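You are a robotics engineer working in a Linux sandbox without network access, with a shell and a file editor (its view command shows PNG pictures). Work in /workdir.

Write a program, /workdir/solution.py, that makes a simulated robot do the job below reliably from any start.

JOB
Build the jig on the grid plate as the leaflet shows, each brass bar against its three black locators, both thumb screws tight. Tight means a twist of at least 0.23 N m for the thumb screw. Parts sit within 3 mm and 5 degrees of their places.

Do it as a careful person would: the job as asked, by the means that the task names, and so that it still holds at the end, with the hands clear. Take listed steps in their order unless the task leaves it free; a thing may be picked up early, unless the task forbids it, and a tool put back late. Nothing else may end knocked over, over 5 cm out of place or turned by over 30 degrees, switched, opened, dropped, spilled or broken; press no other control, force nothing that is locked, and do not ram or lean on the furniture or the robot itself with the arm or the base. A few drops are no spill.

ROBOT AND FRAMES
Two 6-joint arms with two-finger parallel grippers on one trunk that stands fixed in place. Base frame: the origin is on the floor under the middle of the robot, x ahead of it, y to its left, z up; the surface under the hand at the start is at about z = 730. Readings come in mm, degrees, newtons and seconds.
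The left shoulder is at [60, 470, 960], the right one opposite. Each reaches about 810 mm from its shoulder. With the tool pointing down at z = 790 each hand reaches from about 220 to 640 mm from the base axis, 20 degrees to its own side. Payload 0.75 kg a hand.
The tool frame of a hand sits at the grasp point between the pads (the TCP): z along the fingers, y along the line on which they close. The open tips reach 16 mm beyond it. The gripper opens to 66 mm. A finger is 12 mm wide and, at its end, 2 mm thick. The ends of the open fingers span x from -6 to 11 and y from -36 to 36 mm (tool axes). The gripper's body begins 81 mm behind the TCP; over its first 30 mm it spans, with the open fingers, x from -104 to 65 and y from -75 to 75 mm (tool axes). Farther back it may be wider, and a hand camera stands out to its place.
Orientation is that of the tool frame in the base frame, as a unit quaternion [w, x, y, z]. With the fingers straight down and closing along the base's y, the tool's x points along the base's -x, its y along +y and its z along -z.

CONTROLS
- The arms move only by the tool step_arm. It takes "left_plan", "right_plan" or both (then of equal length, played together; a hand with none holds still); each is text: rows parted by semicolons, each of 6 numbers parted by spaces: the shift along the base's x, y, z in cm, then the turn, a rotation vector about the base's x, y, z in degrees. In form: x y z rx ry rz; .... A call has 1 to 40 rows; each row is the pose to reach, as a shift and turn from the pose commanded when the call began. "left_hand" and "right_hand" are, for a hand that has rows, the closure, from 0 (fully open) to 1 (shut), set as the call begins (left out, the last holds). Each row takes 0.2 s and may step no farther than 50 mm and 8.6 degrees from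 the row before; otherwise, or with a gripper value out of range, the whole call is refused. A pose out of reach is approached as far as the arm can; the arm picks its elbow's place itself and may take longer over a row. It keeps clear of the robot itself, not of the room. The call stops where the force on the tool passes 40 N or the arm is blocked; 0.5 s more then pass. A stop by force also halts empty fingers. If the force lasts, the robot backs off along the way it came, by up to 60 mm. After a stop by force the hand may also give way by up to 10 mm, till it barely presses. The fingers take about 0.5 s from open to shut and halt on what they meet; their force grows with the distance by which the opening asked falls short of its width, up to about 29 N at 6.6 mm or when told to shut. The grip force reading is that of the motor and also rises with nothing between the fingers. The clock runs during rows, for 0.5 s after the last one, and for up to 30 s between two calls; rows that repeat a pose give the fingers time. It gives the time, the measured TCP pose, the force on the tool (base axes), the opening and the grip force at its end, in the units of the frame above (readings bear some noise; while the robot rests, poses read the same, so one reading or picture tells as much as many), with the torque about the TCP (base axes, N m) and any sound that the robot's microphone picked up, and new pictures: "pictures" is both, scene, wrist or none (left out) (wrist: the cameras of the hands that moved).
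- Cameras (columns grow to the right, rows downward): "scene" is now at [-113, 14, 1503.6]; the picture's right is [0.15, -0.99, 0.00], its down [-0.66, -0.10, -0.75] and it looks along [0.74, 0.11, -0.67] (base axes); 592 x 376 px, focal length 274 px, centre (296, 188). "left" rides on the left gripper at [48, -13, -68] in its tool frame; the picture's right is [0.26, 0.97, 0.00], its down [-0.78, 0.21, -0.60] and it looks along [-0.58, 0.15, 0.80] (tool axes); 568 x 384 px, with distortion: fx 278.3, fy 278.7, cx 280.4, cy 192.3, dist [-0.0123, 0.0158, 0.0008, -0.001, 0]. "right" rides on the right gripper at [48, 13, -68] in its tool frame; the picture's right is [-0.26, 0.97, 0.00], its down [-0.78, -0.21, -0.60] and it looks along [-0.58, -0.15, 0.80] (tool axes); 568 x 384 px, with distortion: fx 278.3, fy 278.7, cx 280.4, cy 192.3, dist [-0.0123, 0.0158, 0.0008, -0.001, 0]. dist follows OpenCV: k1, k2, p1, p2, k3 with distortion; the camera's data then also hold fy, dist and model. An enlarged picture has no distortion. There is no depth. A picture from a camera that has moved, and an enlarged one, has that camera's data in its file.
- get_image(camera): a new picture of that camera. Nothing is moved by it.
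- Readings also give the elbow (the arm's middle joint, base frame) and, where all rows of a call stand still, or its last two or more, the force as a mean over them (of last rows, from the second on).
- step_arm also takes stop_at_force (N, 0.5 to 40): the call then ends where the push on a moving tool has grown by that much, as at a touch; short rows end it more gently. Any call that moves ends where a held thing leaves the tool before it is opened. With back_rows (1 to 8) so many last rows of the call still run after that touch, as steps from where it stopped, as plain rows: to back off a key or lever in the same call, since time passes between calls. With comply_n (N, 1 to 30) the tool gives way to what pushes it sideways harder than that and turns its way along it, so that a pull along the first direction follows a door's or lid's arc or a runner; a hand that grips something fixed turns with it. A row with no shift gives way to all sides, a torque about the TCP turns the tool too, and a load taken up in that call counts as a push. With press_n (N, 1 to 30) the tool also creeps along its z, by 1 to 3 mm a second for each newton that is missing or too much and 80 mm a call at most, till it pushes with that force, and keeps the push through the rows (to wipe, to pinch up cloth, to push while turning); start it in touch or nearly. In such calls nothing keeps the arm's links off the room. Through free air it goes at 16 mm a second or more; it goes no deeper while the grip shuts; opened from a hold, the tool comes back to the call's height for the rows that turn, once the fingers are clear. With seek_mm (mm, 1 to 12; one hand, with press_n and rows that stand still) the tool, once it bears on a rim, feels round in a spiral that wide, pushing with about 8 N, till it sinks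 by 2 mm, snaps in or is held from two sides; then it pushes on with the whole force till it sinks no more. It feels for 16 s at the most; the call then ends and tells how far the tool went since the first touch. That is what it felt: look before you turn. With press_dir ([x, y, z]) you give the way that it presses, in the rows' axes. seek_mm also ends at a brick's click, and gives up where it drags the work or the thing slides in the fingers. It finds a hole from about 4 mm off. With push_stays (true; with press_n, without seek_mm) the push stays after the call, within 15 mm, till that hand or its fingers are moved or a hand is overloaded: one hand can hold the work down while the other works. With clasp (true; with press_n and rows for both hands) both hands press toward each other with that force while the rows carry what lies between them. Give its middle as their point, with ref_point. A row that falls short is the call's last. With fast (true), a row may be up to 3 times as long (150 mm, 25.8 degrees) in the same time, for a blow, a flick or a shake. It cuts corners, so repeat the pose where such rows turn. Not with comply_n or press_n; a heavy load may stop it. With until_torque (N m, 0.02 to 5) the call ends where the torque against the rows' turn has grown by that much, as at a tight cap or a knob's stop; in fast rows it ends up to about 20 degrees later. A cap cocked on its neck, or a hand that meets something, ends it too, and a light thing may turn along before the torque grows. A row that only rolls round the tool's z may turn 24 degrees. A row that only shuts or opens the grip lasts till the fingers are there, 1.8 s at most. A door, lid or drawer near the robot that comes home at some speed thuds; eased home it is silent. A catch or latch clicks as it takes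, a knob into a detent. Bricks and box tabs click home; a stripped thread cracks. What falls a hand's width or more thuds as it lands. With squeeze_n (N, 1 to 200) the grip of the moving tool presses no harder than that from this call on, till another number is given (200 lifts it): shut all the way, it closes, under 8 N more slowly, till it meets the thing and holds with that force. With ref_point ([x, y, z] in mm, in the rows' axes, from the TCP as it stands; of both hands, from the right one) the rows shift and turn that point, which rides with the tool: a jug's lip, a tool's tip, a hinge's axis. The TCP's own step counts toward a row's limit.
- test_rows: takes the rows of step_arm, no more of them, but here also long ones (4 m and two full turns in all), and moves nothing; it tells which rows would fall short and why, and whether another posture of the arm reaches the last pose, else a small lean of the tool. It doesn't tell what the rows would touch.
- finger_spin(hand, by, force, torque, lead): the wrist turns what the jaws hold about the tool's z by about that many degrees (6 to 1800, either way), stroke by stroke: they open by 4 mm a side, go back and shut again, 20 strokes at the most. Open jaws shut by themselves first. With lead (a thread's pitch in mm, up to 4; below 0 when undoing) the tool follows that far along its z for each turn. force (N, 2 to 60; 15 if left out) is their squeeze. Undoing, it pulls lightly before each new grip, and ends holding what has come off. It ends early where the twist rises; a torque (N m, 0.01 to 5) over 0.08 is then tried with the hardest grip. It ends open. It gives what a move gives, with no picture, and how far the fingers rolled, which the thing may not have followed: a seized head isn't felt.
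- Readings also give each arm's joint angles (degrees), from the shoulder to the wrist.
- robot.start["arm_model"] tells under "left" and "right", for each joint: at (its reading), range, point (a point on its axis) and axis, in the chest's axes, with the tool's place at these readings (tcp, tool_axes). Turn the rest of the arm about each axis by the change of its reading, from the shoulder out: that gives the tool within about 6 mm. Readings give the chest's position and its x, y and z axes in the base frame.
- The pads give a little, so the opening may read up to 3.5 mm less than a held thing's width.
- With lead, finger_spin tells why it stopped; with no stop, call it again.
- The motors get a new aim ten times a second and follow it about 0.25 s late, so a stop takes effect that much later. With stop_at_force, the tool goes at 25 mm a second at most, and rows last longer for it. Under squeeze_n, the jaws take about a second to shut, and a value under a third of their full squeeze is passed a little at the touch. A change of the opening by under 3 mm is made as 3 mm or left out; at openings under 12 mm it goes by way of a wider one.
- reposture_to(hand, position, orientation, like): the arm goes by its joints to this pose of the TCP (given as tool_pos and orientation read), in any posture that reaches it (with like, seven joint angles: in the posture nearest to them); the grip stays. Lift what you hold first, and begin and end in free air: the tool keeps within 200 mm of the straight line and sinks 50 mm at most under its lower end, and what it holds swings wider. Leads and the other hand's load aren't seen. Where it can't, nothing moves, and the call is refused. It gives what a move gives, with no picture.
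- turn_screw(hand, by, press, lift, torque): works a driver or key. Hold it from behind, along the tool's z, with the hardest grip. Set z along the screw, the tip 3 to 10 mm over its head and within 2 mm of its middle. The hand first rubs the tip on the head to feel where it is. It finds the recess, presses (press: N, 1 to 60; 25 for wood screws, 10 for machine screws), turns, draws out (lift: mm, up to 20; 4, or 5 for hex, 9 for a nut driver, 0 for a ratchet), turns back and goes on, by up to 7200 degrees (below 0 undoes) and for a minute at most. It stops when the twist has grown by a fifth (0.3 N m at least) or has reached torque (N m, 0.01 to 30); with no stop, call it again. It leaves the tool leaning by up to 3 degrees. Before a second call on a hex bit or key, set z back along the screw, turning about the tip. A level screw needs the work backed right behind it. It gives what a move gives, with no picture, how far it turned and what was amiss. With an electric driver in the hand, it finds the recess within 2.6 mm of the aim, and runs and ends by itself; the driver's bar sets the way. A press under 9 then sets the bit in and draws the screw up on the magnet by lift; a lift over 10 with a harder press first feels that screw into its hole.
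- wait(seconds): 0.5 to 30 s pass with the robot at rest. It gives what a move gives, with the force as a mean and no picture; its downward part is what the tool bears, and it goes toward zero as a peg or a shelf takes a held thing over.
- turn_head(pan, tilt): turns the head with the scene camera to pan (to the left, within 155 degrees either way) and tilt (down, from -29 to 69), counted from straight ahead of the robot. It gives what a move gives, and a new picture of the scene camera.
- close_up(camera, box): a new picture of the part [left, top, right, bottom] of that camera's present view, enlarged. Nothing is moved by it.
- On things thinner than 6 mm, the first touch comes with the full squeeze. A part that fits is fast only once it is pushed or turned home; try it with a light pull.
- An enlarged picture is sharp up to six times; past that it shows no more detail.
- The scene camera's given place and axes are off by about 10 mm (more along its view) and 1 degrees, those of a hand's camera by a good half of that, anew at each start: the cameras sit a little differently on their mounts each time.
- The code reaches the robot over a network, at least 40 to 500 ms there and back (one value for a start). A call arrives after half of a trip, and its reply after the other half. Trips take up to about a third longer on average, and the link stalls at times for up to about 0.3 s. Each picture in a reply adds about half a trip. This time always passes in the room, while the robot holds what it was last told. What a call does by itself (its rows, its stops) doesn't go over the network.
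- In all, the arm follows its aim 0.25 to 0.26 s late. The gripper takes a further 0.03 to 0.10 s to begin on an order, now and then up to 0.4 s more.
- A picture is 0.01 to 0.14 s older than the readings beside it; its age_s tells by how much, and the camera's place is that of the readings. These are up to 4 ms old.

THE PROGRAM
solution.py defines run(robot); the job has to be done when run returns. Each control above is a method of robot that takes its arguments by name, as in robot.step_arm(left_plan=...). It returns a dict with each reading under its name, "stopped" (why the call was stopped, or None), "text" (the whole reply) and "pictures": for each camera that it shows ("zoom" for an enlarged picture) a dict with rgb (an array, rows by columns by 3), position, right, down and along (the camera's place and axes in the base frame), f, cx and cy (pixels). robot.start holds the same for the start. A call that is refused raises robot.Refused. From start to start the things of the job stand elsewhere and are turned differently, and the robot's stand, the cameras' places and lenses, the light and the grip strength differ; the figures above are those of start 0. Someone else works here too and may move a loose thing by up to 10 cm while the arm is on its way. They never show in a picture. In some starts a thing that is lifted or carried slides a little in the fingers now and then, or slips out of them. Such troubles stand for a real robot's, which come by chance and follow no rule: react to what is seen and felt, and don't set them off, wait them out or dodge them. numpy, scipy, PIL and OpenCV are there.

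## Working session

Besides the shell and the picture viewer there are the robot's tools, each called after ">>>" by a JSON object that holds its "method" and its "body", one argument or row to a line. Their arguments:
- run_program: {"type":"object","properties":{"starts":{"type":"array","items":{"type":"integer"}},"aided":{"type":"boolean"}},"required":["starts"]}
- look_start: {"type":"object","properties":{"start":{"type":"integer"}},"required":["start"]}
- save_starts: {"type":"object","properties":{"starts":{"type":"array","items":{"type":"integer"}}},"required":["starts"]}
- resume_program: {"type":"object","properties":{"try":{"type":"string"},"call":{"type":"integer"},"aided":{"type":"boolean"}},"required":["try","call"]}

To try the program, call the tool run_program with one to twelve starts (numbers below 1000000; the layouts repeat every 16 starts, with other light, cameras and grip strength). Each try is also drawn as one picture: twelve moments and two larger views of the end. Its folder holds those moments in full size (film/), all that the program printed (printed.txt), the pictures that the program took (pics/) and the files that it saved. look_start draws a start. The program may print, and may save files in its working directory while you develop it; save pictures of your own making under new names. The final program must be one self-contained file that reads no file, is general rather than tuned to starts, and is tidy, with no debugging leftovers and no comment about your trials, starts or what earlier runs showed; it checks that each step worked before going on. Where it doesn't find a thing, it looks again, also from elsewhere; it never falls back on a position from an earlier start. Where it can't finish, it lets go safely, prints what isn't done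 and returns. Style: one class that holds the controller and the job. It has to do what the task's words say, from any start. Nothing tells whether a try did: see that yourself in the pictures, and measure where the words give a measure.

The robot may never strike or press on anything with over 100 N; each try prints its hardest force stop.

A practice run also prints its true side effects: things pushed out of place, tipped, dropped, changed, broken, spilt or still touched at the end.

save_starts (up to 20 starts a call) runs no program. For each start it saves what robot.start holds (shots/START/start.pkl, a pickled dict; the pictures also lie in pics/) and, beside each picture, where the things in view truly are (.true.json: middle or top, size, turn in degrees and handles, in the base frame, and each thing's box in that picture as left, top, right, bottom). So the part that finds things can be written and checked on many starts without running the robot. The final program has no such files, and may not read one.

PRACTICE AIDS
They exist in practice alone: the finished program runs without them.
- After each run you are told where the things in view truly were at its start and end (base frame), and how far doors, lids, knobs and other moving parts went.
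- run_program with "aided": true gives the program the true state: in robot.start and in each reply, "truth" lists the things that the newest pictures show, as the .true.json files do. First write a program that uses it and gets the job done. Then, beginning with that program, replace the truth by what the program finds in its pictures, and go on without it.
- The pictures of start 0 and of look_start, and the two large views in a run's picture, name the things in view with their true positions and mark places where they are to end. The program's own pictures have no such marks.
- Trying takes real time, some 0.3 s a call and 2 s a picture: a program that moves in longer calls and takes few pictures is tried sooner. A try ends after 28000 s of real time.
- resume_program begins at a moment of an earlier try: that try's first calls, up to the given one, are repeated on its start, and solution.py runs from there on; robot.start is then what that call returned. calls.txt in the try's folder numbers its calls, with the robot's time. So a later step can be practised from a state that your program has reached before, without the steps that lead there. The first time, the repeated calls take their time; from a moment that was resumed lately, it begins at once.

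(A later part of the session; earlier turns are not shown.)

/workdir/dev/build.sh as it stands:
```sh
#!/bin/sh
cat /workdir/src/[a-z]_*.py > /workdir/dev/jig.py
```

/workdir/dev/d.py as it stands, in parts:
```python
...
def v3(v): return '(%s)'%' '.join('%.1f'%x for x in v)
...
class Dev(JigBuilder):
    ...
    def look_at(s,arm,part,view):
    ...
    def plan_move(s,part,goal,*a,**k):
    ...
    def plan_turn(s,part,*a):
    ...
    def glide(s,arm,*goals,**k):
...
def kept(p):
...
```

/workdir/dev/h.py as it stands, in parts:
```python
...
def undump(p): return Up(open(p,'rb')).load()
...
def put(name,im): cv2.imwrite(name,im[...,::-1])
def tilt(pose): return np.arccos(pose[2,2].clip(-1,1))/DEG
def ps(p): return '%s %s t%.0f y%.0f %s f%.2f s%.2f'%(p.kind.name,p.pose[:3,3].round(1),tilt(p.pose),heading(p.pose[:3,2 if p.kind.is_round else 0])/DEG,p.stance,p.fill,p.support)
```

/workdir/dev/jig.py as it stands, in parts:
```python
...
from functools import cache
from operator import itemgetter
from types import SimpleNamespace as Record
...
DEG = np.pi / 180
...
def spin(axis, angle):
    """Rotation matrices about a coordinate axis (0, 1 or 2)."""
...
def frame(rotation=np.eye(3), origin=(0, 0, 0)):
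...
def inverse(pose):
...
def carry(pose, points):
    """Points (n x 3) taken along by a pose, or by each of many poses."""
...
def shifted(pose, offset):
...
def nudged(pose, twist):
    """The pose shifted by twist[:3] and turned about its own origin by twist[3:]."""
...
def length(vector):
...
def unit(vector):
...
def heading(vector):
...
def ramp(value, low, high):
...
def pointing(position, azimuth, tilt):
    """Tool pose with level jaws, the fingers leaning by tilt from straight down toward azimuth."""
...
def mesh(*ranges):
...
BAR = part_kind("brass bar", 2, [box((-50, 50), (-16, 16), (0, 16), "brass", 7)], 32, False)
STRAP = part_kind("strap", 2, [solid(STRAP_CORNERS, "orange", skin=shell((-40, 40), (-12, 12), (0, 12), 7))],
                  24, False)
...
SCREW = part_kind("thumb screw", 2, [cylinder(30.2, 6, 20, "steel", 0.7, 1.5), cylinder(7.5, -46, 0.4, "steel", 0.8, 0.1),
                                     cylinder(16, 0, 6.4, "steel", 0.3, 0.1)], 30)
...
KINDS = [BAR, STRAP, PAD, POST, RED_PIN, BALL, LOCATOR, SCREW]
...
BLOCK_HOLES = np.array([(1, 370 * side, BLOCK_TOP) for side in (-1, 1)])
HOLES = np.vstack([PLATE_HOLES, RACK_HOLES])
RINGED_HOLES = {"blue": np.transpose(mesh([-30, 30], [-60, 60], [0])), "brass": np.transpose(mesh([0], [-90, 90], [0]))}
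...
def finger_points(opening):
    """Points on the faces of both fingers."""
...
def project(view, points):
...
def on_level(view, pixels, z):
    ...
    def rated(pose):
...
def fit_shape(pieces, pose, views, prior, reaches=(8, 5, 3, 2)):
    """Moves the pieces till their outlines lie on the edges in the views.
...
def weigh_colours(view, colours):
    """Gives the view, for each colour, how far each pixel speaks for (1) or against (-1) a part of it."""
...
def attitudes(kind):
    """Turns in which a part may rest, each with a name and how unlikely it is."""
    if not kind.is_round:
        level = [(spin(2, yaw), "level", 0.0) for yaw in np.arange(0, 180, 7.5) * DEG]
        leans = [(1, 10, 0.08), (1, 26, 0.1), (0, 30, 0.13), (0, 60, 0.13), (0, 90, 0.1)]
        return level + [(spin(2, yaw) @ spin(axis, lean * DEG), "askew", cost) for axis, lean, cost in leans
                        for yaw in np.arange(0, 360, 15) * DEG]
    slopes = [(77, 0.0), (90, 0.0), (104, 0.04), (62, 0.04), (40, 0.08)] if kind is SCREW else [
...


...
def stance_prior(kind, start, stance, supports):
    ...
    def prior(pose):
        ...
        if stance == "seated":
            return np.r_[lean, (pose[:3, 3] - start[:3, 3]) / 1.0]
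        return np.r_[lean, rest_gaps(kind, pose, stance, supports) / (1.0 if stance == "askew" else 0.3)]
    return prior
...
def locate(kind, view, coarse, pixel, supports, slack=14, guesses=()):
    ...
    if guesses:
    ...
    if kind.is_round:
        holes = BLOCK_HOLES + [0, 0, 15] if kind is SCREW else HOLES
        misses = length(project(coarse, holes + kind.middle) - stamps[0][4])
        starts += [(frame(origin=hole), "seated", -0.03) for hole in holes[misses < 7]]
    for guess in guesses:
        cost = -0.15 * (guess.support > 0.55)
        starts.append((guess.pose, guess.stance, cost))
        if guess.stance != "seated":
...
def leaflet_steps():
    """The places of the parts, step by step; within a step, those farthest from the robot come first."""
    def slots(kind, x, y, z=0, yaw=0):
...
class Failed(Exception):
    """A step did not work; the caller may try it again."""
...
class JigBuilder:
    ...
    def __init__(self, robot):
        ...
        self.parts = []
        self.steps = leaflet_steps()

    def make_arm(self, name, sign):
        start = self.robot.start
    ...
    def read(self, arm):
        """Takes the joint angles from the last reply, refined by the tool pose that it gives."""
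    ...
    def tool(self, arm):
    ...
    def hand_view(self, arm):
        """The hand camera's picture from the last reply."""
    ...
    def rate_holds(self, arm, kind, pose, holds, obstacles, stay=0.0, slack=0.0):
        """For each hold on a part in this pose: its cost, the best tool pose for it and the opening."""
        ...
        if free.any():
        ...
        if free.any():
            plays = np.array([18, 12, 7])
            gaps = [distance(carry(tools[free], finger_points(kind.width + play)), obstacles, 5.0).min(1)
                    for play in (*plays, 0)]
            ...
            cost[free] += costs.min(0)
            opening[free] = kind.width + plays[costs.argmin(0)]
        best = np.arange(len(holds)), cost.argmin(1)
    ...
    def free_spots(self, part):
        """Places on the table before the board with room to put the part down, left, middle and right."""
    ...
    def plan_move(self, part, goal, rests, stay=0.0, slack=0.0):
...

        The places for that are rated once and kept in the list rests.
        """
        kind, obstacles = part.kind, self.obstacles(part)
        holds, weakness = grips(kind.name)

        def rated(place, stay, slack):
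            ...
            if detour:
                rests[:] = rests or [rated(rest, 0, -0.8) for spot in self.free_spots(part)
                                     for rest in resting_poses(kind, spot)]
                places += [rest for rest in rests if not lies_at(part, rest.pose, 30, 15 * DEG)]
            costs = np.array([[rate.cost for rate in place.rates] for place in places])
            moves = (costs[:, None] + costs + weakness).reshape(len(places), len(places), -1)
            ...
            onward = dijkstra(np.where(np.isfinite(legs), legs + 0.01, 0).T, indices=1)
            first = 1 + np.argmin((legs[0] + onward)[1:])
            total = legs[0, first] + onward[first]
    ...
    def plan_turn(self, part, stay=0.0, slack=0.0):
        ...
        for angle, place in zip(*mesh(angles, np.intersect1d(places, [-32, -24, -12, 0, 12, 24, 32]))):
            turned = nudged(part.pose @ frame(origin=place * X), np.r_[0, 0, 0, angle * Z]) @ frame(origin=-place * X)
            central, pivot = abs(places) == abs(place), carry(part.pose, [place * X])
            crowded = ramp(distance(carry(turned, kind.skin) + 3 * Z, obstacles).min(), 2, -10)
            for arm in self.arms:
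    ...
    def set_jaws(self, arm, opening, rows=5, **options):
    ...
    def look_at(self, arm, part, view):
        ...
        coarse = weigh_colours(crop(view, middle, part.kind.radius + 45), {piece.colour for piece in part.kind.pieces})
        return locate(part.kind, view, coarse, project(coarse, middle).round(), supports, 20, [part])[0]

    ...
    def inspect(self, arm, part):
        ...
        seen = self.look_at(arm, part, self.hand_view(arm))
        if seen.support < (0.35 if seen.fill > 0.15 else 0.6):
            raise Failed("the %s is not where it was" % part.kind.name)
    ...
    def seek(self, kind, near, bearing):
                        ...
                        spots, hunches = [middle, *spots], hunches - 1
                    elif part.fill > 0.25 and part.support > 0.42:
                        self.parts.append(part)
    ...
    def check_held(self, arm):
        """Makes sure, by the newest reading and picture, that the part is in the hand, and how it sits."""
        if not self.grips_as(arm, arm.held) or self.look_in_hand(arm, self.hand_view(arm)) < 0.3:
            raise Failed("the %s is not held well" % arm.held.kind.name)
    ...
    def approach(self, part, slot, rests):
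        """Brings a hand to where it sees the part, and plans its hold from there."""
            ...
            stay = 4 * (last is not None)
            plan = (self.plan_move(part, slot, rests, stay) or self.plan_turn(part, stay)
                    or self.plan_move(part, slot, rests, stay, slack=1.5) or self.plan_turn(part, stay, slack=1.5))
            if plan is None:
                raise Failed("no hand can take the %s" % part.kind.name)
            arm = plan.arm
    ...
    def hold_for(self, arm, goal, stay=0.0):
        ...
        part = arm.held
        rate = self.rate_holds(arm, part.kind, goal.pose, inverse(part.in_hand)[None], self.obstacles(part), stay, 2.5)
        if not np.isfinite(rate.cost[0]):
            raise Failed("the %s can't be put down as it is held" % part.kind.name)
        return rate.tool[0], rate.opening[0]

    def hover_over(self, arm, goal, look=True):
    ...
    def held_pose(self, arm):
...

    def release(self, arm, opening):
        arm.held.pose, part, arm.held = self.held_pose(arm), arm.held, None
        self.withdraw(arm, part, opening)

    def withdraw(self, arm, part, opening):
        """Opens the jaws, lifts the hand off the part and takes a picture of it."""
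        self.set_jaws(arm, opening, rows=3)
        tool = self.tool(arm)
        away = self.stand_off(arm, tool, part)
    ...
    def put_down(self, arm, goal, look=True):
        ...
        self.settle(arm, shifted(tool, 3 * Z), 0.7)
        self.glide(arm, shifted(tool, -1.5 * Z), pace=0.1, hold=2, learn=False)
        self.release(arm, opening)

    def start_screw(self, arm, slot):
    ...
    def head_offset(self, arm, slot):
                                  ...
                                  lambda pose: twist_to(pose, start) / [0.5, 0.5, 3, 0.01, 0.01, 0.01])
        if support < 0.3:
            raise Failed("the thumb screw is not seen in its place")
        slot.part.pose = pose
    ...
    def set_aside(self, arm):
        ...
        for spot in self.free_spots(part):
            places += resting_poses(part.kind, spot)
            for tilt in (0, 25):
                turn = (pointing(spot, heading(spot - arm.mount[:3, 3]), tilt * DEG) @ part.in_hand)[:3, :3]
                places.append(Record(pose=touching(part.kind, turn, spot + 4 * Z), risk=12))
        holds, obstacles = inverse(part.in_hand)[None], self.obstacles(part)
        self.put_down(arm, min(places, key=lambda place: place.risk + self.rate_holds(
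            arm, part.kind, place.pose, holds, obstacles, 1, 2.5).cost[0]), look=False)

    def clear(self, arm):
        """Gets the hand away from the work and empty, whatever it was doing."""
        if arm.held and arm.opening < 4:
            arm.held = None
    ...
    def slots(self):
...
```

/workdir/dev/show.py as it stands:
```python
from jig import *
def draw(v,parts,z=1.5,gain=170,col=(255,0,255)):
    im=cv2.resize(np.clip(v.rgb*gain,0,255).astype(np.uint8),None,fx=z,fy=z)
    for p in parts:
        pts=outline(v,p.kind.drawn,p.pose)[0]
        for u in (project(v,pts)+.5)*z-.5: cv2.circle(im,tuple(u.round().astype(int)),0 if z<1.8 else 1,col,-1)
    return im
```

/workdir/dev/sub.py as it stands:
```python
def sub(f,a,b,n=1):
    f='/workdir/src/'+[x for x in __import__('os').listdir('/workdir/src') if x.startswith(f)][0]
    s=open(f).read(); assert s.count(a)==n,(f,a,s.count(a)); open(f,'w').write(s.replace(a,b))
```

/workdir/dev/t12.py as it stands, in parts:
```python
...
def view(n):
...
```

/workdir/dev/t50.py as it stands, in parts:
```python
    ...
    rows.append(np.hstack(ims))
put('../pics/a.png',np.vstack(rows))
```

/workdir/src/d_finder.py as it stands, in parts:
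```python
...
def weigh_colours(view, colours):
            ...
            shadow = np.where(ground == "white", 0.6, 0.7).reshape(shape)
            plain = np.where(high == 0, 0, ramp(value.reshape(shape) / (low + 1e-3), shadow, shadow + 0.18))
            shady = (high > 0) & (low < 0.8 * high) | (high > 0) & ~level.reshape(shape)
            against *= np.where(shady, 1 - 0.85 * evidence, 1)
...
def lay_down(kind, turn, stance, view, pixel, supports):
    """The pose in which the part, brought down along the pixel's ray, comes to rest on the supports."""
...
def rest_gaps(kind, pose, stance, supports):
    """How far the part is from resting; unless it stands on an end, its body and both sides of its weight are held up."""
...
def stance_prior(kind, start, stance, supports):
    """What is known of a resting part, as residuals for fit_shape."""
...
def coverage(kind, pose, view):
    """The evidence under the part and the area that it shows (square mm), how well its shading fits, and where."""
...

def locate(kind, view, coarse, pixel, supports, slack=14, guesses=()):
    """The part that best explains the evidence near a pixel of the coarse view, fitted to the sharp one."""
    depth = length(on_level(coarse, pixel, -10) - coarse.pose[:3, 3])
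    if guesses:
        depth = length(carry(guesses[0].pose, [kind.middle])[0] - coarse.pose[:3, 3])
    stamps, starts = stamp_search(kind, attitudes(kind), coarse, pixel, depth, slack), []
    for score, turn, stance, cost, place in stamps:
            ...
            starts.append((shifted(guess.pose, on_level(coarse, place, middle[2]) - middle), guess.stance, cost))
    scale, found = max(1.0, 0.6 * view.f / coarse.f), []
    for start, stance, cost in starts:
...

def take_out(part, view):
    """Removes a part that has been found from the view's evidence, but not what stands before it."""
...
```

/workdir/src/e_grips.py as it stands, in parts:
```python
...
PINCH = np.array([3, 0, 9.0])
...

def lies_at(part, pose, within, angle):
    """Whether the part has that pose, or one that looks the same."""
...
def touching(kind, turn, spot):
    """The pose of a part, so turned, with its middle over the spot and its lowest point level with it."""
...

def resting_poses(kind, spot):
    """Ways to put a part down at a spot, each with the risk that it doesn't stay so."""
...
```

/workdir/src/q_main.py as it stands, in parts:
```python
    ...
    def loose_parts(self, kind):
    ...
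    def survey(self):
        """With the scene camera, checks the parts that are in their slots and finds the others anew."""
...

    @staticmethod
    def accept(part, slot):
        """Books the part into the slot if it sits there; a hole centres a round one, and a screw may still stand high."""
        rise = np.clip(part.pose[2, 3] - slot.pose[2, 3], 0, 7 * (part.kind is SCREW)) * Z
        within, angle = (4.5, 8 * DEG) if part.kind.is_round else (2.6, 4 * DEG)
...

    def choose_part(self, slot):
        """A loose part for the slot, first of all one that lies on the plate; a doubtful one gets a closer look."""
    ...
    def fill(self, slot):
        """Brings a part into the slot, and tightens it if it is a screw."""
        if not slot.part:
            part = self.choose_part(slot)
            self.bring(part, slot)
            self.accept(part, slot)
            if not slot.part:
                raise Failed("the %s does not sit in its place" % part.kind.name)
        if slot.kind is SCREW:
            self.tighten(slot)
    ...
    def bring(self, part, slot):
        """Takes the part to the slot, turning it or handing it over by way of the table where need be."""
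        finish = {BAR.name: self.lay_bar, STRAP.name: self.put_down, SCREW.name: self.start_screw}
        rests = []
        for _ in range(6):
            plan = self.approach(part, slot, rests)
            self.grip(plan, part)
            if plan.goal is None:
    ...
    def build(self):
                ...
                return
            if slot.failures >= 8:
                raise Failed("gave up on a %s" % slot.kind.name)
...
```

View /workdir/pics/a.png

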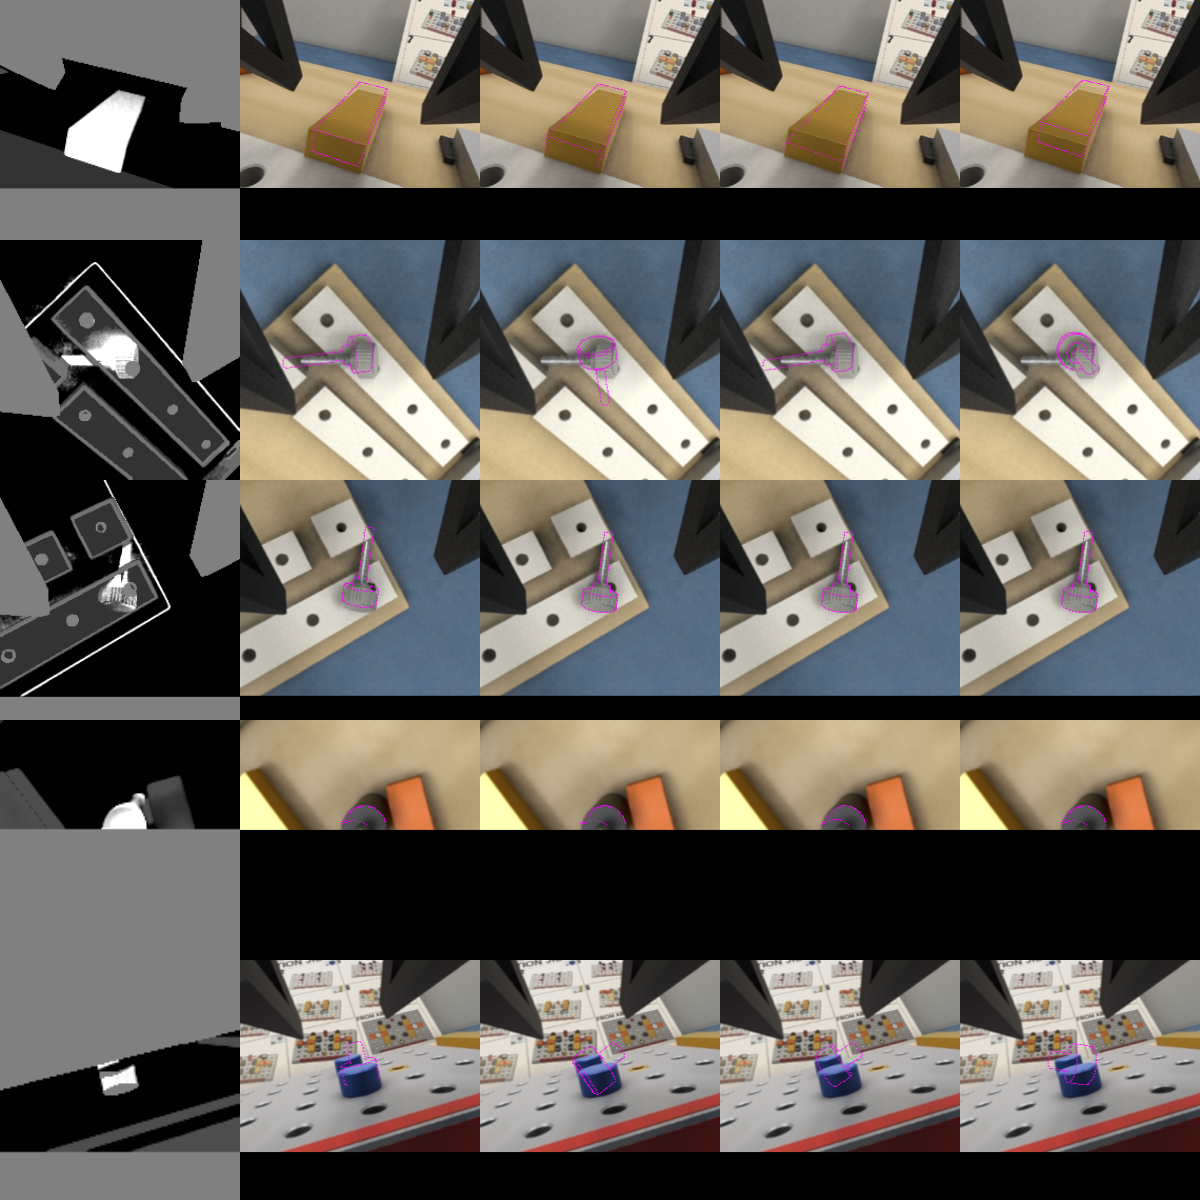

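```bash
cd /workdir/dev; export OMP_NUM_THREADS=1; cat > e.py <<'E'
from sub import sub
sub('d','''            plain = np.where(high == 0, 0, ramp(value.reshape(shape) / (low + 1e-3), shadow, shadow + 0.18))
''','''            darkest = cv2.morphologyEx(value.reshape(shape), cv2.MORPH_OPEN, patch)
            plain = np.where(high == 0, 0, ramp(darkest / (low + 1e-3), shadow, shadow + 0.18))
''')
s=open('/workdir/src/d_finder.py').read()
a=s.index('    scale, found = max(1.0, 0.6'); z=s.index('def take_out')
s=s[:a]+'''    found = [fit_resting(kind, view, coarse, supports, *start) for start in starts]
    for angle in np.array([12, 28, 12]) * DEG:
        best = max(found, key=attrgetter("score"))
        if best.support > 0.58 or best.fill < 0.2:
            break
        middle = carry(best.pose, [kind.middle])[0]
        for axis in (X, Y, -X, -Y):
            turn = Rotation.from_rotvec(angle * axis).as_matrix() @ best.pose[:3, :3]
            laid = lay_down(kind, turn, "askew", coarse, project(coarse, middle), supports)
            found += [fit_resting(kind, view, coarse, supports, start, "askew", 0.08)
                      for start in (laid, frame(turn, middle + depth_change(coarse, middle, depth) - turn @ kind.middle))]
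    return sorted(found, key=lambda part: -part.score)


'''.replace('middle + depth_change(coarse, middle, depth)','eye + depth * unit(middle - eye)')+s[z:]
s=s.replace('''def locate(kind''','''def fit_resting(kind, view, coarse, supports, start, stance, cost):
    """The part fitted to the view from that start, scored by its outline, colour, shading and rest."""
    scale = max(1.0, 0.6 * view.f / coarse.f)
    pose, support = fit_shape(kind.drawn, start, [view], stance_prior(kind, start, stance, supports),
                              (5 * scale, 3 * scale, 2 * scale, 2))
    seen, loose = coverage(kind, pose, coarse), length(rest_gaps(kind, pose, stance, supports)) * (stance != "seated")
    score = (max(seen.total, 0) + 80) * (0.6 + support) * (1 - cost) * (1 + 0.3 * seen.shading) / (1 + (loose / 5) ** 2)
    return Record(kind=kind, pose=pose, stance=stance, support=support, fill=seen.total / seen.area, score=score)


def locate(kind''')
s=s.replace('''    depth = length(on_level(coarse, pixel, -10) - coarse.pose[:3, 3])
    if guesses:
        depth = length(carry(guesses[0].pose, [kind.middle])[0] - coarse.pose[:3, 3])
''','''    eye = coarse.pose[:3, 3]
    depth = length((carry(guesses[0].pose, [kind.middle])[0] if guesses else on_level(coarse, pixel, -10)) - eye)
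''')
open('/workdir/src/d_finder.py','w').write(s)
sub('a','import itemgetter','import attrgetter, itemgetter')
sub('o','''        return locate(part.kind, view, coarse,''','''        for other in self.parts:
            if other is not part and other.kind.colour == part.kind.colour:
                take_out(other, coarse)
        return locate(part.kind, view, coarse,''')
E
python3 e.py; sh build.sh; time python3 t51.py v2 v1
```

```text
multiprocessing.pool.RemoteTraceback: 
"""
Traceback (most recent call last):
  File "/workdir/dev/t51.py", line 9, in one
    n=b.look_at(arm,part,b.hand_view(arm)); return f[14:-9],(ps(n),carry(n.pose,[n.kind.middle])[0],n.pose[:3,2],n.support)
  File "/workdir/dev/jig.py", line 1309, in look_at
    take_out(other, coarse)
    ~~~~~~~~^^^^^^^^^^^^^^^
  File "/workdir/dev/jig.py", line 767, in take_out
    seen = coverage(part.kind, part.pose, view)
  File "/workdir/dev/jig.py", line 707, in coverage
    total = sum((view.evidence[piece.colour][window][which == index] + 0.3 * (piece.colour != kind.colour)).sum()
  File "/workdir/dev/jig.py", line 707, in <genexpr>
    total = sum((view.evidence[piece.colour][window][which == index] + 0.3 * (piece.colour != kind.colour)).sum()
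                 ~~~~~~~~~~~~~^^^^^^^^^^^^^^
KeyError: 'steel'
"""

The above exception was the direct cause of the following exception:

Traceback (most recent call last):
  File "/workdir/dev/t51.py", line 11, in <module>
    R=dict(x for x in Pool(2).map(one,F,8) if x); pickle.dump(R,open('/tmp/%s.pkl'%sys.argv[1],'wb'))
                      ~~~~~~~~~~~^^^^^^^^^
KeyError: 'steel'

real	3m31.071s
user	6m52.655s
sys	0m1.921s
```

```bash
cd /workdir/dev; export OMP_NUM_THREADS=1; cat > e.py <<'E'
from sub import sub
sub('o','''        for other in self.parts:
            if other is not part and other.kind.colour == part.kind.colour:
                take_out(other, coarse)
''','''        for slot in self.slots():
            if slot.kind is part.kind and slot.part and slot.part is not part:
                take_out(slot.part, coarse)
''')
E
python3 e.py; sh build.sh; time python3 t51.py v2 v1
```

```text
027_start4/k0440 | thumb screw [-45.2 403.2 -16.3] t89 y124 askew f0.65 s0.56 | screw [-45.6 404.2 -12.9] t103 y125 askew f0.70 s0.50
028_start7/k0532 | strap [ 198.9 -313.5 -20. ] t0 y163 level f0.69 s0.33 | [ 180.3 -307.9 -20.1] t0 y164 askew f0.80 s0.54
029_start30/k0519 | thumb screw [ -46.8 -365.3 11.1] t96 y145 askew f0.29 s0.42 | screw [ -50.4 -362.8 10.9] t96 y145 askew f0.35 s0.57
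030_start16/k0536 | thumb screw [ -52. -340.6 10.7] t95 y141 askew f0.64 s0.39 | screw [ -55.1 -339.6 18.2] t130 y132 askew f0.70 s0.40
030_start27/k0107 | pad [ -9. -63.7 12. ] t180 y-150 inverted f0.19 s0.17 | [-29.9 -60.1 0.3] t0 y63 seated f0.04 s0.62
736 [0.5  0.63 0.8 ]
real	4m7.610s
user	8m7.562s
sys	0m2.490s
```

```bash
cd /workdir/dev; export OMP_NUM_THREADS=1; cat > t52.py <<'E'
from d import *
b,arm,part=kept(sys.argv[1]+'_look.pkl'); v=b.hand_view(arm); o=jig.fit_resting
def f(kind,view,coarse,sup,start,stance,cost):
    r=o(kind,view,coarse,sup,start,stance,cost); print(v3(start[:3,3]),'t%.0f h%.0f ->'%(tilt(start),heading(start[:3,2])/DEG),*ps(r).split()[2:],'%.0f'%r.score); return r
jig.fit_resting=f; b.look_at(arm,part,v)
E
python3 t52.py 030_start26/k0371 | cut -c1-110 | head -32
```

```text
(59.3 219.4 -10.9) t10 h0 -> [ 59. 219.9 -12.9] t9 y1 askew f0.46 s0.33 1245
(83.3 225.2 -20.0) t0 h0 -> [ 79.8 224.3 -20. ] t0 y-1 level f0.78 s0.29 2430
(45.8 222.0 2.1) t30 h-90 -> [ 52.6 219.6 -6.6] t1 y0 askew f0.20 s0.20 81
(44.6 213.5 2.1) t30 h90 -> [ 42.8 217.3 -8. ] t14 y-177 askew f0.21 s0.32 584
(95.7 225.8 -10.9) t10 h180 -> [ 95.7 224.1 -19.9] t0 y179 askew f0.62 s0.24 1714
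(34.1 221.4 8.0) t60 h-90 -> [ 33.9 221.9 8.2] t64 y-1 askew f-0.01 s0.05 52
(38.8 203.9 10.5) t90 h75 -> [ 38.4 204.3 9.3] t89 y166 askew f-0.02 s0.06 52
(42.9 219.3 10.5) t90 h-105 -> [ 42.5 219.8 9.4] t90 y-14 askew f-0.02 s0.06 51
(46.4 215.6 15.3) t26 h180 -> [ 46.8 216.8 14.9] t24 y-179 askew f0.00 s0.07 10
(74.3 220.3 -20.0) t0 h-16 -> [ 74.8 221.6 -20. ] t0 y-1 level f0.73 s0.22 2170
(85.0 225.8 -20.0) t0 h-16 -> [ 87. 224.3 -20. ] t0 y-0 level f0.71 s0.30 2833
(58.3 219.8 -3.3) t12 h-90 -> [ 59.6 221. -5.4] t6 y1 askew f0.33 s0.11 798
(77.2 223.8 -14.2) t12 h-90 -> [ 82.3 224.4 -17.9] t10 y-1 askew f0.71 s0.30 1695
(67.1 220.3 -9.3) t12 h0 -> [ 70.8 222.1 -10.4] t11 y1 askew f0.60 s0.22 1433
(75.6 222.2 -14.2) t12 h0 -> [ 70.7 220.5 -12.5] t11 y-0 askew f0.66 s0.18 877
(58.3 216.4 -3.3) t12 h90 -> [ 57.7 215.7 -6.4] t11 y-0 askew f0.31 s0.13 764
(77.2 220.5 -14.2) t12 h90 -> [ 71.8 222.3 -14.2] t8 y2 askew f0.72 s0.19 1816
(46.9 215.3 4.2) t12 h180 -> [ 48.1 215.7 4.1] t11 y2 askew f0.06 s0.05 30
(78.9 222.2 -14.2) t12 h180 -> [ 71. 223.9 -17.7] t9 y-1 askew f0.77 s0.31 1928
(50.5 220.2 1.9) t28 h-90 -> [ 53. 215.1 -6.1] t3 y-5 askew f0.18 s0.23 540
(77.2 225.9 -13.5) t28 h-90 -> [ 83.6 223.4 -19.3] t7 y-0 askew f0.73 s0.22 1487
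(44.1 215.8 3.4) t28 h0 -> [ 40.5 216.7 4.5] t29 y2 askew f-0.07 s0.17 8
(73.5 222.2 -13.4) t28 h0 -> [125.1 206.8 -19.6] t3 y-15 askew f-0.14 s0.06 52
(50.5 212.7 1.9) t28 h90 -> [ 52.9 216.8 -9.5] t12 y3 askew f0.31 s0.18 735
(77.2 218.4 -13.4) t28 h90 -> [ 79.9 223.1 -18.8] t12 y-0 askew f0.78 s0.27 954
(28.2 210.8 16.9) t28 h180 -> [ 36.1 211.2 16.9] t27 y1 askew f-0.05 s0.08 8
(81.0 222.2 -13.5) t28 h180 -> [ 84.3 221.3 -19.2] t1 y-0 askew f0.66 s0.25 1899
(58.3 219.8 -3.3) t12 h-90 -> [ 59.6 221. -5.4] t6 y1 askew f0.33 s0.11 798
(77.2 223.8 -14.2) t12 h-90 -> [ 82.3 224.4 -17.9] t10 y-1 askew f0.71 s0.30 1695
(67.1 220.3 -9.3) t12 h0 -> [ 70.8 222.1 -10.4] t11 y1 askew f0.60 s0.22 1433
(75.6 222.2 -14.2) t12 h0 -> [ 70.7 220.5 -12.5] t11 y-0 askew f0.66 s0.18 877
(58.3 216.4 -3.3) t12 h90 -> [ 57.7 215.7 -6.4] t11 y-0 askew f0.31 s0.13 764
```

```bash
cd /workdir/dev; export OMP_NUM_THREADS=1; cat > e.py <<'E'
from sub import sub
sub('d','def fit_resting(kind, view, coarse, supports, start, stance, cost):','def fit_resting(kind, view, coarse, supports, start, stance, cost, reaches=(5, 3, 2)):')
sub('d','(5 * scale, 3 * scale, 2 * scale, 2))','(*np.multiply(reaches, scale), 2))')
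sub('d','start, "askew", 0.08)','start, "askew", 0.08, (14, 10, 7, 5, 3, 2))')
sub('d','np.array([12, 28, 12]) * DEG','np.array([10, 30, 18]) * DEG')
E
python3 e.py; sh build.sh; sed -i 's/def f(kind,view,coarse,sup,start,stance,cost):/def f(kind,view,coarse,sup,start,stance,cost,*a):/; s/r=o(kind,view,coarse,sup,start,stance,cost)/r=o(kind,view,coarse,sup,start,stance,cost,*a)/' t52.py; time python3 t51.py v3 v2 'thumb screw' 'brass bar' strap 'red pin'
```

```text
027_start4/k0440 | thumb screw [-45.6 404.2 -12.9] t103 y125 askew f0.70 s0.50 | screw [-47.3 405.9 -16.2] t93 y125 askew f0.81 s0.56
030_start16/k0535 | thumb screw [ -54.3 -334.4 5. ] t64 y146 askew f0.53 s0.39 | screw [ -52.4 -331.9 5.4] t67 y138 askew f0.68 s0.68
030_start16/k0536 | thumb screw [ -55.1 -339.6 18.2] t130 y132 askew f0.70 s0.40 | screw [ -52.2 -340.2 10.8] t95 y141 askew f0.65 s0.38
030_start26/k0349 | brass bar [ 81.6 225.9 -20. ] t0 y-1 level f0.80 s0.26 | bar [ 69.7 220.7 -13.7] t8 y1 askew f0.75 s0.70
030_start26/k0360 | brass bar [ 82.7 227.3 -20. ] t0 y-1 level f0.79 s0.25 | bar [ 69.9 220.7 -13.6] t8 y1 askew f0.75 s0.71
030_start26/k0382 | brass bar [ 81.8 225.4 -20. ] t0 y-1 level f0.82 s0.29 | bar [ 70.1 220.6 -13.9] t8 y1 askew f0.77 s0.74
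030_start26/k0404 | brass bar [ 79.7 224.5 -20. ] t0 y-0 level f0.85 s0.30 | bar [ 70. 220.5 -14. ] t8 y1 askew f0.80 s0.73
268 [0.47 0.59 0.75]
real	2m11.274s
user	4m14.568s
sys	0m1.914s
```

```bash
cd /workdir/dev; export OMP_NUM_THREADS=1; (python3 t11.py 0 1 2 3 4 5 6 7 > /tmp/s1.txt &  python3 t11.py 8 9 10 11 12 13 14 15 > /tmp/s2.txt; wait); cat /tmp/s1.txt /tmp/s2.txt | sed 's/thumb screw//; s/  */ /g' | cut -c1-260
```

```text
0 n=20 8.5s || crew [ -53 -333 5] 66 f0.60 s0.76; crew [-131 309 -17] 91 f0.39 s0.52;
1 n=20 7.7s | locator [-175. 216.] d1 tilt 179/180 f0.49 s0.84 || crew [ -64 -429 -19] 77 f0.49 s0.74; crew [-94 396 -5] 89 f0.50 s0.80;
2 n=20 9.9s || crew [ -28 -422 -19] 77 f0.50 s0.77; crew [-113 341 -8] 132 f0.38 s0.47;
3 n=20 7.9s || crew [ -32 -390 -6] 83 f0.63 s0.75; crew [-122 354 -15] 96 f0.62 s0.45;
4 n=20 7.8s | locator [-32. 243.] d10 tilt 83/15 f0.83 s0.74 || crew [ 12 -459 -19] 77 f0.65 s0.57; crew [-48 406 -15] 93 f0.66 s0.62;
5 n=20 7.8s || crew [ 1 -370 26] 0 f0.68 s0.82; crew [-153 375 -17] 90 f0.27 s0.48;
6 n=20 6.4s || crew [-106 -412 -17] 87 f0.74 s0.70; crew [-10 407 -17] 89 f0.56 s0.78;
7 n=20 6.6s || crew [ 2 370 27] 0 f0.64 s0.83; crew [ 28 -391 -5] 87 f0.62 s0.84;
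8 n=20 7.6s || crew [ 2 -370 27] 0 f0.72 s0.80; crew [-38 464 -17] 87 f0.57 s0.62;
9 n=20 8.7s | strap [ 41. -399.] d18 tilt 87/0 f0.47 s0.58 || crew [ 2 370 27] 0 f0.65 s0.81; crew [ -36 -487 -17] 89 f0.66 s0.55;
10 n=20 6.9s || crew [ -4 458 -19] 77 f0.59 s0.82; crew [ 1 -370 27] 0 f0.67 s0.84;
11 n=20 6.5s || crew [-35 481 -18] 77 f0.75 s0.70; crew [ 1 -370 26] 0 f0.67 s0.82;
12 n=20 6.4s || crew [-117 423 -16] 92 f0.72 s0.64; crew [ 1 -370 27] 0 f0.64 s0.83;
13 n=20 6.2s || crew [-118 488 -18] 77 f0.67 s0.71; crew [-131 -491 -18] 77 f0.78 s0.60;
14 n=20 11.7s | locator [-110. 297.] d1 tilt 95/96 f0.50 s0.64 || crew [-115 389 -17] 90 f0.74 s0.66; crew [ -58 -361 8] 78 f0.60 s0.50;
15 n=20 7.3s || crew [ -34 -403 -16] 91 f0.70 s0.67; crew [-70 471 -19] 77 f0.44 s0.57;
```

```bash
cd /workdir/dev; export OMP_NUM_THREADS=1; cat > t53.py <<'E'
from d import *
import glob
out=[]
for f in sorted(glob.glob('/workdir/runs/0*/k*_look.pkl')):
    if f[14:17]<'027': continue
    b,arm,part=kept(f[14:])
    if part.kind is not STRAP: continue
    got=[]; o=jig.locate
    jig.locate=lambda *a,**k:(got.append((a,o(*a,**k))),got[-1][1])[1]
    b.look_at(arm,part,b.hand_view(arm)); jig.locate=o
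    (kind,view,coarse,_,sup,*_),found=got[0]; p=found[0]
    up=fit_resting(kind,view,coarse,sup,p.pose,p.stance,0)
    fl=fit_resting(kind,view,coarse,sup,p.pose@frame(spin(0,np.pi),(0,0,12)),'inverted',0)
    out.append((fl.score/up.score,up.support,fl.support))
print(np.array(sorted(out))[[0,len(out)//10,len(out)//2,-len(out)//10,-4,-3,-2,-1]],len(out))
E
python3 t53.py
```

```text
[[0.48 0.66 0.4 ]
 [0.56 0.76 0.51]
 [0.69 0.71 0.56]
 [0.83 0.72 0.68]
 [0.86 0.83 0.84]
 [0.87 0.6  0.56]
 [0.87 0.72 0.67]
 [0.87 0.77 0.65]] 84
```

```bash
cd /workdir/dev; export OMP_NUM_THREADS=1; cat > e.py <<'E'
from sub import sub
s=open('/workdir/src/e_grips.py').read()
a=s.index('@cache'); z=s.index('def lies_at')
s=s[:a]+'''def upper_side(part):
    """By how many quarter turns a long part is rolled over."""
    return 0 if part.kind.is_round else round(np.arccos(np.clip(part.pose[2, 2], -1, 1)) / (90 * DEG))


def span(kind, hold):
    """How wide the part is between the jaws."""
    return kind.width if kind.is_round or abs(hold[2, 1]) < 0.7 else kind.high


@cache
def grips(name, side=0):
    """Poses of the tool in the frame of a part, with the PINCH point in it, and how poorly each holds."""
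    kind = next(kind for kind in KINDS if kind.name == name)
    if kind.is_round:
        tilts = np.r_[np.arange(-170, -60, 10), np.arange(-60, 60, 5), np.arange(60, 181, 10)] * DEG
        tilt, place, back = mesh(tilts, np.arange(kind.high, kind.low - 1, -max(2, kind.high / 8)), [0, 2.5])
        tilt, place, back = (values[(back == 0) | (abs(np.sin(tilt)) > 0.5)] for values in (tilt, place, back))
        poses = pointing(np.outer(place, Z), 0, tilt) @ frame(origin=-PINCH - np.outer(back, Z))
        face = np.outer(np.arange(kind.low + 0.25, kind.high - 1, 0.5), Z)
        enough, cost = 26, 2.0 * (tilt < 0) * (tilt > -70 * DEG) + ((place - kind.middle[2]) / 20) ** 2 + 0.3 * back
    else:
        upright, top = frame(spin(0, -side * 90 * DEG), kind.middle), (kind.width if side == 1 else kind.high) / 2
        tilt, place, height = mesh(np.arange(-55, 56, 5) * DEG, np.arange(-32, 33, 4), top - np.arange(0, 7, 2))
        poses = upright @ pointing(np.outer(place, X) + np.outer(height, Z), 0, tilt) @ frame(origin=-PINCH)
        face = carry(upright, np.transpose(mesh(np.arange(-35, 36), [0], np.arange(0.5 - top, top))))
        enough, cost = 130, (place / (9 if kind is BAR else 20)) ** 2 + 1.0 * (tilt < 0)
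    x, _, z = np.moveaxis(carry(inverse(poses), face), -1, 0)
    on_pad = (z < 16) & (z > -4) & (abs(x - 3) < 5 + 0.2 * (16 - z))
    share = np.minimum(on_pad.sum(1) / enough, 1)
    usable = (share > 0.4) & (cost < 9)
    return poses[usable], (cost + 6 * (1 - share) ** 2)[usable]


'''+s[z:]
a=s.index('def resting_poses')
s=s[:a]+'''def resting_poses(kind, spot, side=0):
    """Ways to put a part down at a spot, each with the risk that it doesn't stay so.

    A long part that is rolled over is left leaning on an edge, from where it falls the right way up.
    """
    if kind.is_round:
        lean, stance = spin(1, (77 if kind is SCREW else 90) * DEG), "askew"
    else:
        lean, stance = [(np.eye(3), "level"), (spin(0, 52 * DEG), "falling"), (spin(1, 76 * DEG), "falling")][side]
    turns = [(spin(2, yaw) @ lean, stance, 1.0) for yaw in np.arange(0, 180 if stance == "level" else 360, 30) * DEG]
    if kind.is_round and kind is not SCREW:
        turns.append((np.eye(3), "level", 1.5))
    return [Record(pose=touching(kind, turn, spot), stance=stance, risk=risk) for turn, stance, risk in turns]

'''
open('/workdir/src/e_grips.py','w').write(s)
sub('n','''            plays = np.array([18, 12, 7])
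''','''            width, plays = span(kind, holds[0]), np.array([18, 12, 7])
''')
sub('n','finger_points(kind.width + play)','finger_points(width + play)')
sub('n','opening[free] = kind.width + plays','opening[free] = width + plays')
sub('n','''        The places for that are rated once and kept in the list rests.
        """
        kind, obstacles = part.kind, self.obstacles(part)
        holds, weakness = grips(kind.name)
''','''        The places for that are rated once and kept in the dict rests.
        """
        kind, side, obstacles = part.kind, upper_side(part), self.obstacles(part)
        holds, weakness = grips(kind.name, side)
''')
sub('n','''                rests[:] = rests or [rated(rest, 0, -0.8) for spot in self.free_spots(part)
                                     for rest in resting_poses(kind, spot)]
                places += [rest for rest in rests if not lies_at(part, rest.pose, 30, 15 * DEG)]
''','''                if side not in rests:
                    rests[side] = [rated(rest, 0, 1 if side else -0.8) for spot in self.free_spots(part)
                                   for rest in resting_poses(kind, spot, side)]
                places += [rest for rest in rests[side] if not lies_at(part, rest.pose, 30, 15 * DEG)]
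''')
sub('n','''            first = 1 + np.argmin''','''            if side:
                onward[2:] = 0
            first = 1 + np.argmin''')
sub('n','''        holds, weakness = grips(kind.name)
        places = carry''','''        holds, weakness = grips(kind.name, upper_side(part))
        places = carry''')
sub('n','''            turned = nudged(part.pose @ frame(origin=place * X), np.r_[0, 0, 0, angle * Z]) @ frame(origin=-place * X)
            central, pivot = abs(places) == abs(place), carry(part.pose, [place * X])
''','''            about = frame(origin=kind.middle + place * X)
            turned = nudged(part.pose @ about, np.r_[0, 0, 0, angle * Z]) @ inverse(about)
            central, pivot = abs(places) == abs(place), (part.pose @ about)[:3, 3]
''')
sub('o','''    @staticmethod
    def grips_as(arm, part):
        return -4.5 < arm.opening - part.kind.width < 1.5
''','''    def grips_as(self, arm, part):
        hold = inverse(part.in_hand) if part is arm.held else inverse(part.pose) @ self.tool(arm)
        return -4.5 < arm.opening - span(part.kind, hold) < 1.5
''')
sub('o','if seen.support < (0.35 if seen.fill > 0.15 else 0.6):','if seen.support < (0.35 * self.strictness if seen.fill > 0.15 else 0.6):')
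sub('o','elif part.fill > 0.25 and part.support > 0.42:','elif part.fill > 0.25 and part.support > 0.42 * self.strictness:')
sub('o','self.hand_view(arm)) < 0.3:','self.hand_view(arm)) < 0.3 * self.strictness:')
sub('o','''        if support < 0.3:
            raise''','''        if support < 0.3 * self.strictness:
            slot.part = None
            raise''')
sub('o','''            plan = (self.plan_move(part, slot, rests, stay) or self.plan_turn(part, stay)
                    or self.plan_move(part, slot, rests, stay, slack=1.5) or self.plan_turn(part, stay, slack=1.5))
            if plan is None:
                raise''','''            for slack in (0, 1.5, 3.5):
                plan = self.plan_move(part, slot, rests, stay, slack) or self.plan_turn(part, stay, slack)
                if plan:
                    break
            else:
                raise''')
sub('o','''        rate = self.rate_holds(arm, part.kind, goal.pose, inverse(part.in_hand)[None], self.obstacles(part), stay, 2.5)
        if not np.isfinite(rate.cost[0]):
            raise Failed("the %s can't be put down as it is held" % part.kind.name)
        return rate.tool[0], rate.opening[0]
''','''        holds, obstacles = inverse(part.in_hand)[None], self.obstacles(part)
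        for slack in (2.5, 4.5):
            rate = self.rate_holds(arm, part.kind, goal.pose, holds, obstacles, stay, slack)
            if np.isfinite(rate.cost[0]):
                return rate.tool[0], rate.opening[0]
        raise Failed("the %s can't be put down as it is held" % part.kind.name)
''')
sub('o','''    def release(self, arm, opening):
        arm.held.pose, part, arm.held = self.held_pose(arm), arm.held, None
        self.withdraw(arm, part, opening)

    def withdraw(self, arm, part, opening):
        """Opens the jaws, lifts the hand off the part and takes a picture of it."""
        self.set_jaws(arm, opening, rows=3)
''','''    def release(self, arm, opening, back=0):
        arm.held.pose, part, arm.held = self.held_pose(arm), arm.held, None
        self.withdraw(arm, part, opening, back)

    def withdraw(self, arm, part, opening, back=0):
        """Opens the jaws, draws the hand back by so much, lifts it off the part and takes a picture of that."""
        self.set_jaws(arm, opening, rows=3)
        if back:
            self.glide(arm, self.tool(arm) @ frame(origin=-back * Z))
''')
sub('o','''        self.glide(arm, shifted(tool, -1.5 * Z), pace=0.1, hold=2, learn=False)
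        self.release(arm, opening)
''','''        self.glide(arm, shifted(tool, -1.5 * Z), pace=0.1, hold=2, learn=False)
        self.release(arm, opening, back=30 * (goal.stance == "falling"))
''')
sub('o','''            places += resting_poses(part.kind, spot)
''','''            places += resting_poses(part.kind, spot, int(span(part.kind, inverse(part.in_hand)) < part.kind.width))
''')
sub('o','''places.append(Record(pose=touching(part.kind, turn, spot + 4 * Z), risk=12))''','''places.append(Record(pose=touching(part.kind, turn, spot + 4 * Z), stance="askew", risk=12))''')
sub('m','''        self.steps = leaflet_steps()
''','''        self.steps = leaflet_steps()
        self.strictness = 1.0
''')
s=open('/workdir/src/q_main.py').read()
a=s.index('        for slot in self.slots():\n            for part in self.loose_parts(slot.kind):'); z=s.index('    def choose_part')
s=s[:a]+'''        for part in self.parts:
            self.book(part)

    def book(self, part):
        """Books the part into a slot if it sits there; a hole centres a round one, and a screw may still stand high."""
        within, angle = (4.5, 8 * DEG) if part.kind.is_round else (2.6, 4 * DEG)
        for slot in self.slots():
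            seat = shifted(slot.pose, np.clip(part.pose[2, 3] - slot.pose[2, 3], 0, 7 * (part.kind is SCREW)) * Z)
            if slot.kind is part.kind and not slot.part and lies_at(part, seat, within, angle):
                slot.part, slot.done = part, part.kind is not SCREW
                if part.kind.is_round:
                    part.pose = seat
        return any(slot.part is part for slot in self.slots())

'''+s[z:]
open('/workdir/src/q_main.py','w').write(s)
sub('q','''        if not slot.part:
            part = self.choose_part(slot)
            self.bring(part, slot)
            self.accept(part, slot)
            if not slot.part:
                raise Failed("the %s does not sit in its place" % part.kind.name)
''','''        self.strictness = 1.0 if slot.failures < 3 else 0.6
        if not slot.part:
            part = self.choose_part(slot)
            if not self.book(part):
                self.bring(part, slot)
                self.book(part)
            if not slot.part:
                raise Failed("the %s does not sit in its place" % part.kind.name)
''')
sub('q','''        rests = []
        for _ in range(6):
            plan = self.approach(part, slot, rests)
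''','''        rests = {}
        for _ in range(6):
            plan = self.approach(part, slot, rests)
            if self.book(part):
                return
''')
sub('q','slot.failures >= 8','slot.failures >= 12')
sub('d','''        return level + [(spin(2, yaw) @ spin(axis''','''        if kind is STRAP:
            level += [(turn @ spin(0, np.pi), "inverted", 0.06) for turn, _, _ in level]
        return level + [(spin(2, yaw) @ spin(axis''')
sub('d','''        cost = -0.15 * (guess.support > 0.55)
''','''        cost = -0.15 * (kind.is_round and guess.support > 0.55) + 0.06 * (guess.pose[2, 2] < 0 and kind is STRAP)
''')
sub('d','''        holes = BLOCK_HOLES + [0, 0, 15] if kind is SCREW else HOLES
''','''        holes = SCREW_SEATS if kind is SCREW else HOLES
''')
sub('b','''BORES = ''','''SCREW_SEATS = np.vstack([BLOCK_HOLES + 15 * Z, HOLES + 32 * Z, RINGED_HOLES["brass"] + 42 * Z])
BORES = ''')
sub('d','''            return np.r_[lean, (pose[:3, 3] - start[:3, 3]) / 1.0]
''','''            return np.r_[lean, pose[:3, 3] - start[:3, 3]] / ([8, 8, 8, 3, 3, 2] if kind is SCREW else 1)
''')
E
python3 e.py; sh build.sh; grep -n "stance" ../src/*.py | grep -v "^../src/d_\|^../src/e_" | cut -c1-170; cat > t54.py <<'E'
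from d import *
# t54.py RUN/NNNN : redo a survey from the stored picture
for name in sys.argv[1:]:
    run,n=name.split('/'); b,_,_=kept('%s/k%04d_survey.pkl'%(run,int(n))); v=undump('/workdir/runs/%s/v%04d.pkl'%(run,int(n)) ) if 0 else None
    import glob
    f=[x for x in sorted(glob.glob('/workdir/runs/%s/v*.pkl'%run)) if int(x[-8:-4])>=int(n)][0]
    v=undump(f); v.rgb=v.rgb.astype(np.float32); v.blockers=[]
    b.park=lambda:None; b.scene_view=lambda r:v; t=time.time(); b.survey()
    print(name,'%.1fs'%(time.time()-t),'booked',sum(bool(s.part) for s in b.slots()),'of',len(b.parts))
    for p in b.parts:
        if all(s.part is not p for s in b.slots()): print('   ',ps(p))
put('../pics/a.png',draw(v,b.parts,1))
E
ls ../runs/030_start28/k05*survey.pkl | head -3
```

```text
../src/b_shapes.py:129:def distance(points, bodies, far=30.0):
../src/f_job.py:11:                       stance="seated" if kind.is_round else "level") for side in ((1, -1) if y else (1,))]
../src/n_plan.py:26:            gap = distance(carry(tools[free], HAND_BODY), obstacles, 16.0).min(1)
../src/n_plan.py:31:            gaps = [distance(carry(tools[free], finger_points(width + play)), obstacles, 5.0).min(1)
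../src/n_plan.py:43:        room = distance(spots + 6 * Z, [(FIXTURES[1:], ORIGIN)] + self.obstacles(part)[1:], 75.0)
../src/n_plan.py:94:            crowded = ramp(distance(carry(turned, kind.skin) + 3 * Z, obstacles).min(), 2, -10)
../src/n_plan.py:98:                gap, straddle = (distance(fingers, bodies, 6.0).min(1) for bodies in (obstacles, [(kind.pieces, part.pose)]))
../src/n_plan.py:110:        gaps = distance(carry(tools, np.vstack([HAND_BODY, finger_points(66)])), self.obstacles()).min(1)
../src/n_plan.py:127:            gaps = distance(carry(tools, points), obstacles).min(1)
../src/o_actions.py:97:        gaps = distance(carry(poses, np.vstack([HAND_BODY, finger_points(66)])), self.obstacles()).min(1)
../src/o_actions.py:223:        self.release(arm, opening, back=30 * (goal.stance == "falling"))
../src/o_actions.py:249:            free &= distance(carry(tools, HAND_BODY), self.obstacles()).min(1) > 8
../src/o_actions.py:304:                places.append(Record(pose=touching(part.kind, turn, spot + 4 * Z), stance="askew", risk=12))
../src/q_main.py:19:        return distance(carry(slot.pose, slot.kind.skin) + 3 * Z, above).min() < -1.5
../src/q_main.py:106:                part.stance, part.support = plan.goal.stance, 1.0
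../runs/030_start28/k0500_survey.pkl
../runs/030_start28/k0513_survey.pkl
../runs/030_start28/k0526_survey.pkl
```

```bash
cd /workdir/dev; export OMP_NUM_THREADS=1; sed -i 's/b.park=lambda:None;/b.strictness=1; b.park=lambda:None;\n    if name=="030_start28\/500": b.slots()[-1].part=None\n   /' t54.py; sed -i 's/^    *b.scene_view=lambda/    b.scene_view=lambda/' t54.py; python3 t54.py 030_start26/316 030_start28/500 2>&1 | tail; ls ../runs/030_start26/k03*survey.pkl | head -4
```

```text
030_start26/316 9.2s booked 14 of 20
    brass bar [ 104.7 -209.8  -19.9] t0 y0 level f0.83 s0.94
    brass bar [ 69.1 221.1 -12.7] t8 y1 askew f0.77 s0.82
    strap [ 157.5 -305.2  -20. ] t0 y89 level f0.87 s0.89
    strap [141.6 383.5 -20. ] t0 y163 level f0.84 s0.86
    thumb screw [   1.  -370.1   26.1] t2 y29 seated f0.69 s0.87
    thumb screw [ -4.5 458.1 -18.5] t78 y159 askew f0.32 s0.61
030_start28/500 9.9s booked 19 of 19
../runs/030_start26/k0300_survey.pkl
../runs/030_start26/k0316_survey.pkl
../runs/030_start26/k0327_survey.pkl
../runs/030_start26/k0352_survey.pkl
```

```bash
cd /workdir/dev; export OMP_NUM_THREADS=1; cat > t55.py <<'E'
from d import *
b,_,_=kept('030_start28/k0500_survey.pkl'); v=undump('/workdir/runs/030_start28/v0506.pkl'); v.rgb=v.rgb.astype(np.float32)
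b.parts=[s.part for s in b.slots()[:-1]]; v.blockers=[x for x in b.obstacles() if x is not b.deck]
weigh_colours(v,{k.colour for k in KINDS})
for p in b.parts: take_out(p,v)
c=project(v,np.array([30,-90,45.])).astype(int); w=np.s_[c[1]-70:c[1]+70,c[0]-90:c[0]+90]
F=locate(SCREW,v,v,c,v.blockers,30)
for p in F[:3]: print(ps(p),p.score)
put('../pics/a.png',np.hstack([draw(v,F[:1],3)[3*(c[1]-70):3*(c[1]+70),3*(c[0]-90):3*(c[0]+90)],cv2.resize(np.dstack([np.clip(v.evidence['steel'][w]*127+128,0,255)]*3).astype(np.uint8),None,fx=3,fy=3)]))
E
python3 t55.py
```

```text
thumb screw [-10.2 -55.7  45.8] t42 y-100 askew f-0.05 s0.11 58.929909622099665
thumb screw [-15.6 -55.9  49.4] t66 y-77 askew f-0.04 s0.09 55.85777572751779
thumb screw [ -15.8 -102.5   44.4] t41 y-30 askew f-0.12 s0.17 54.464134168172336
```

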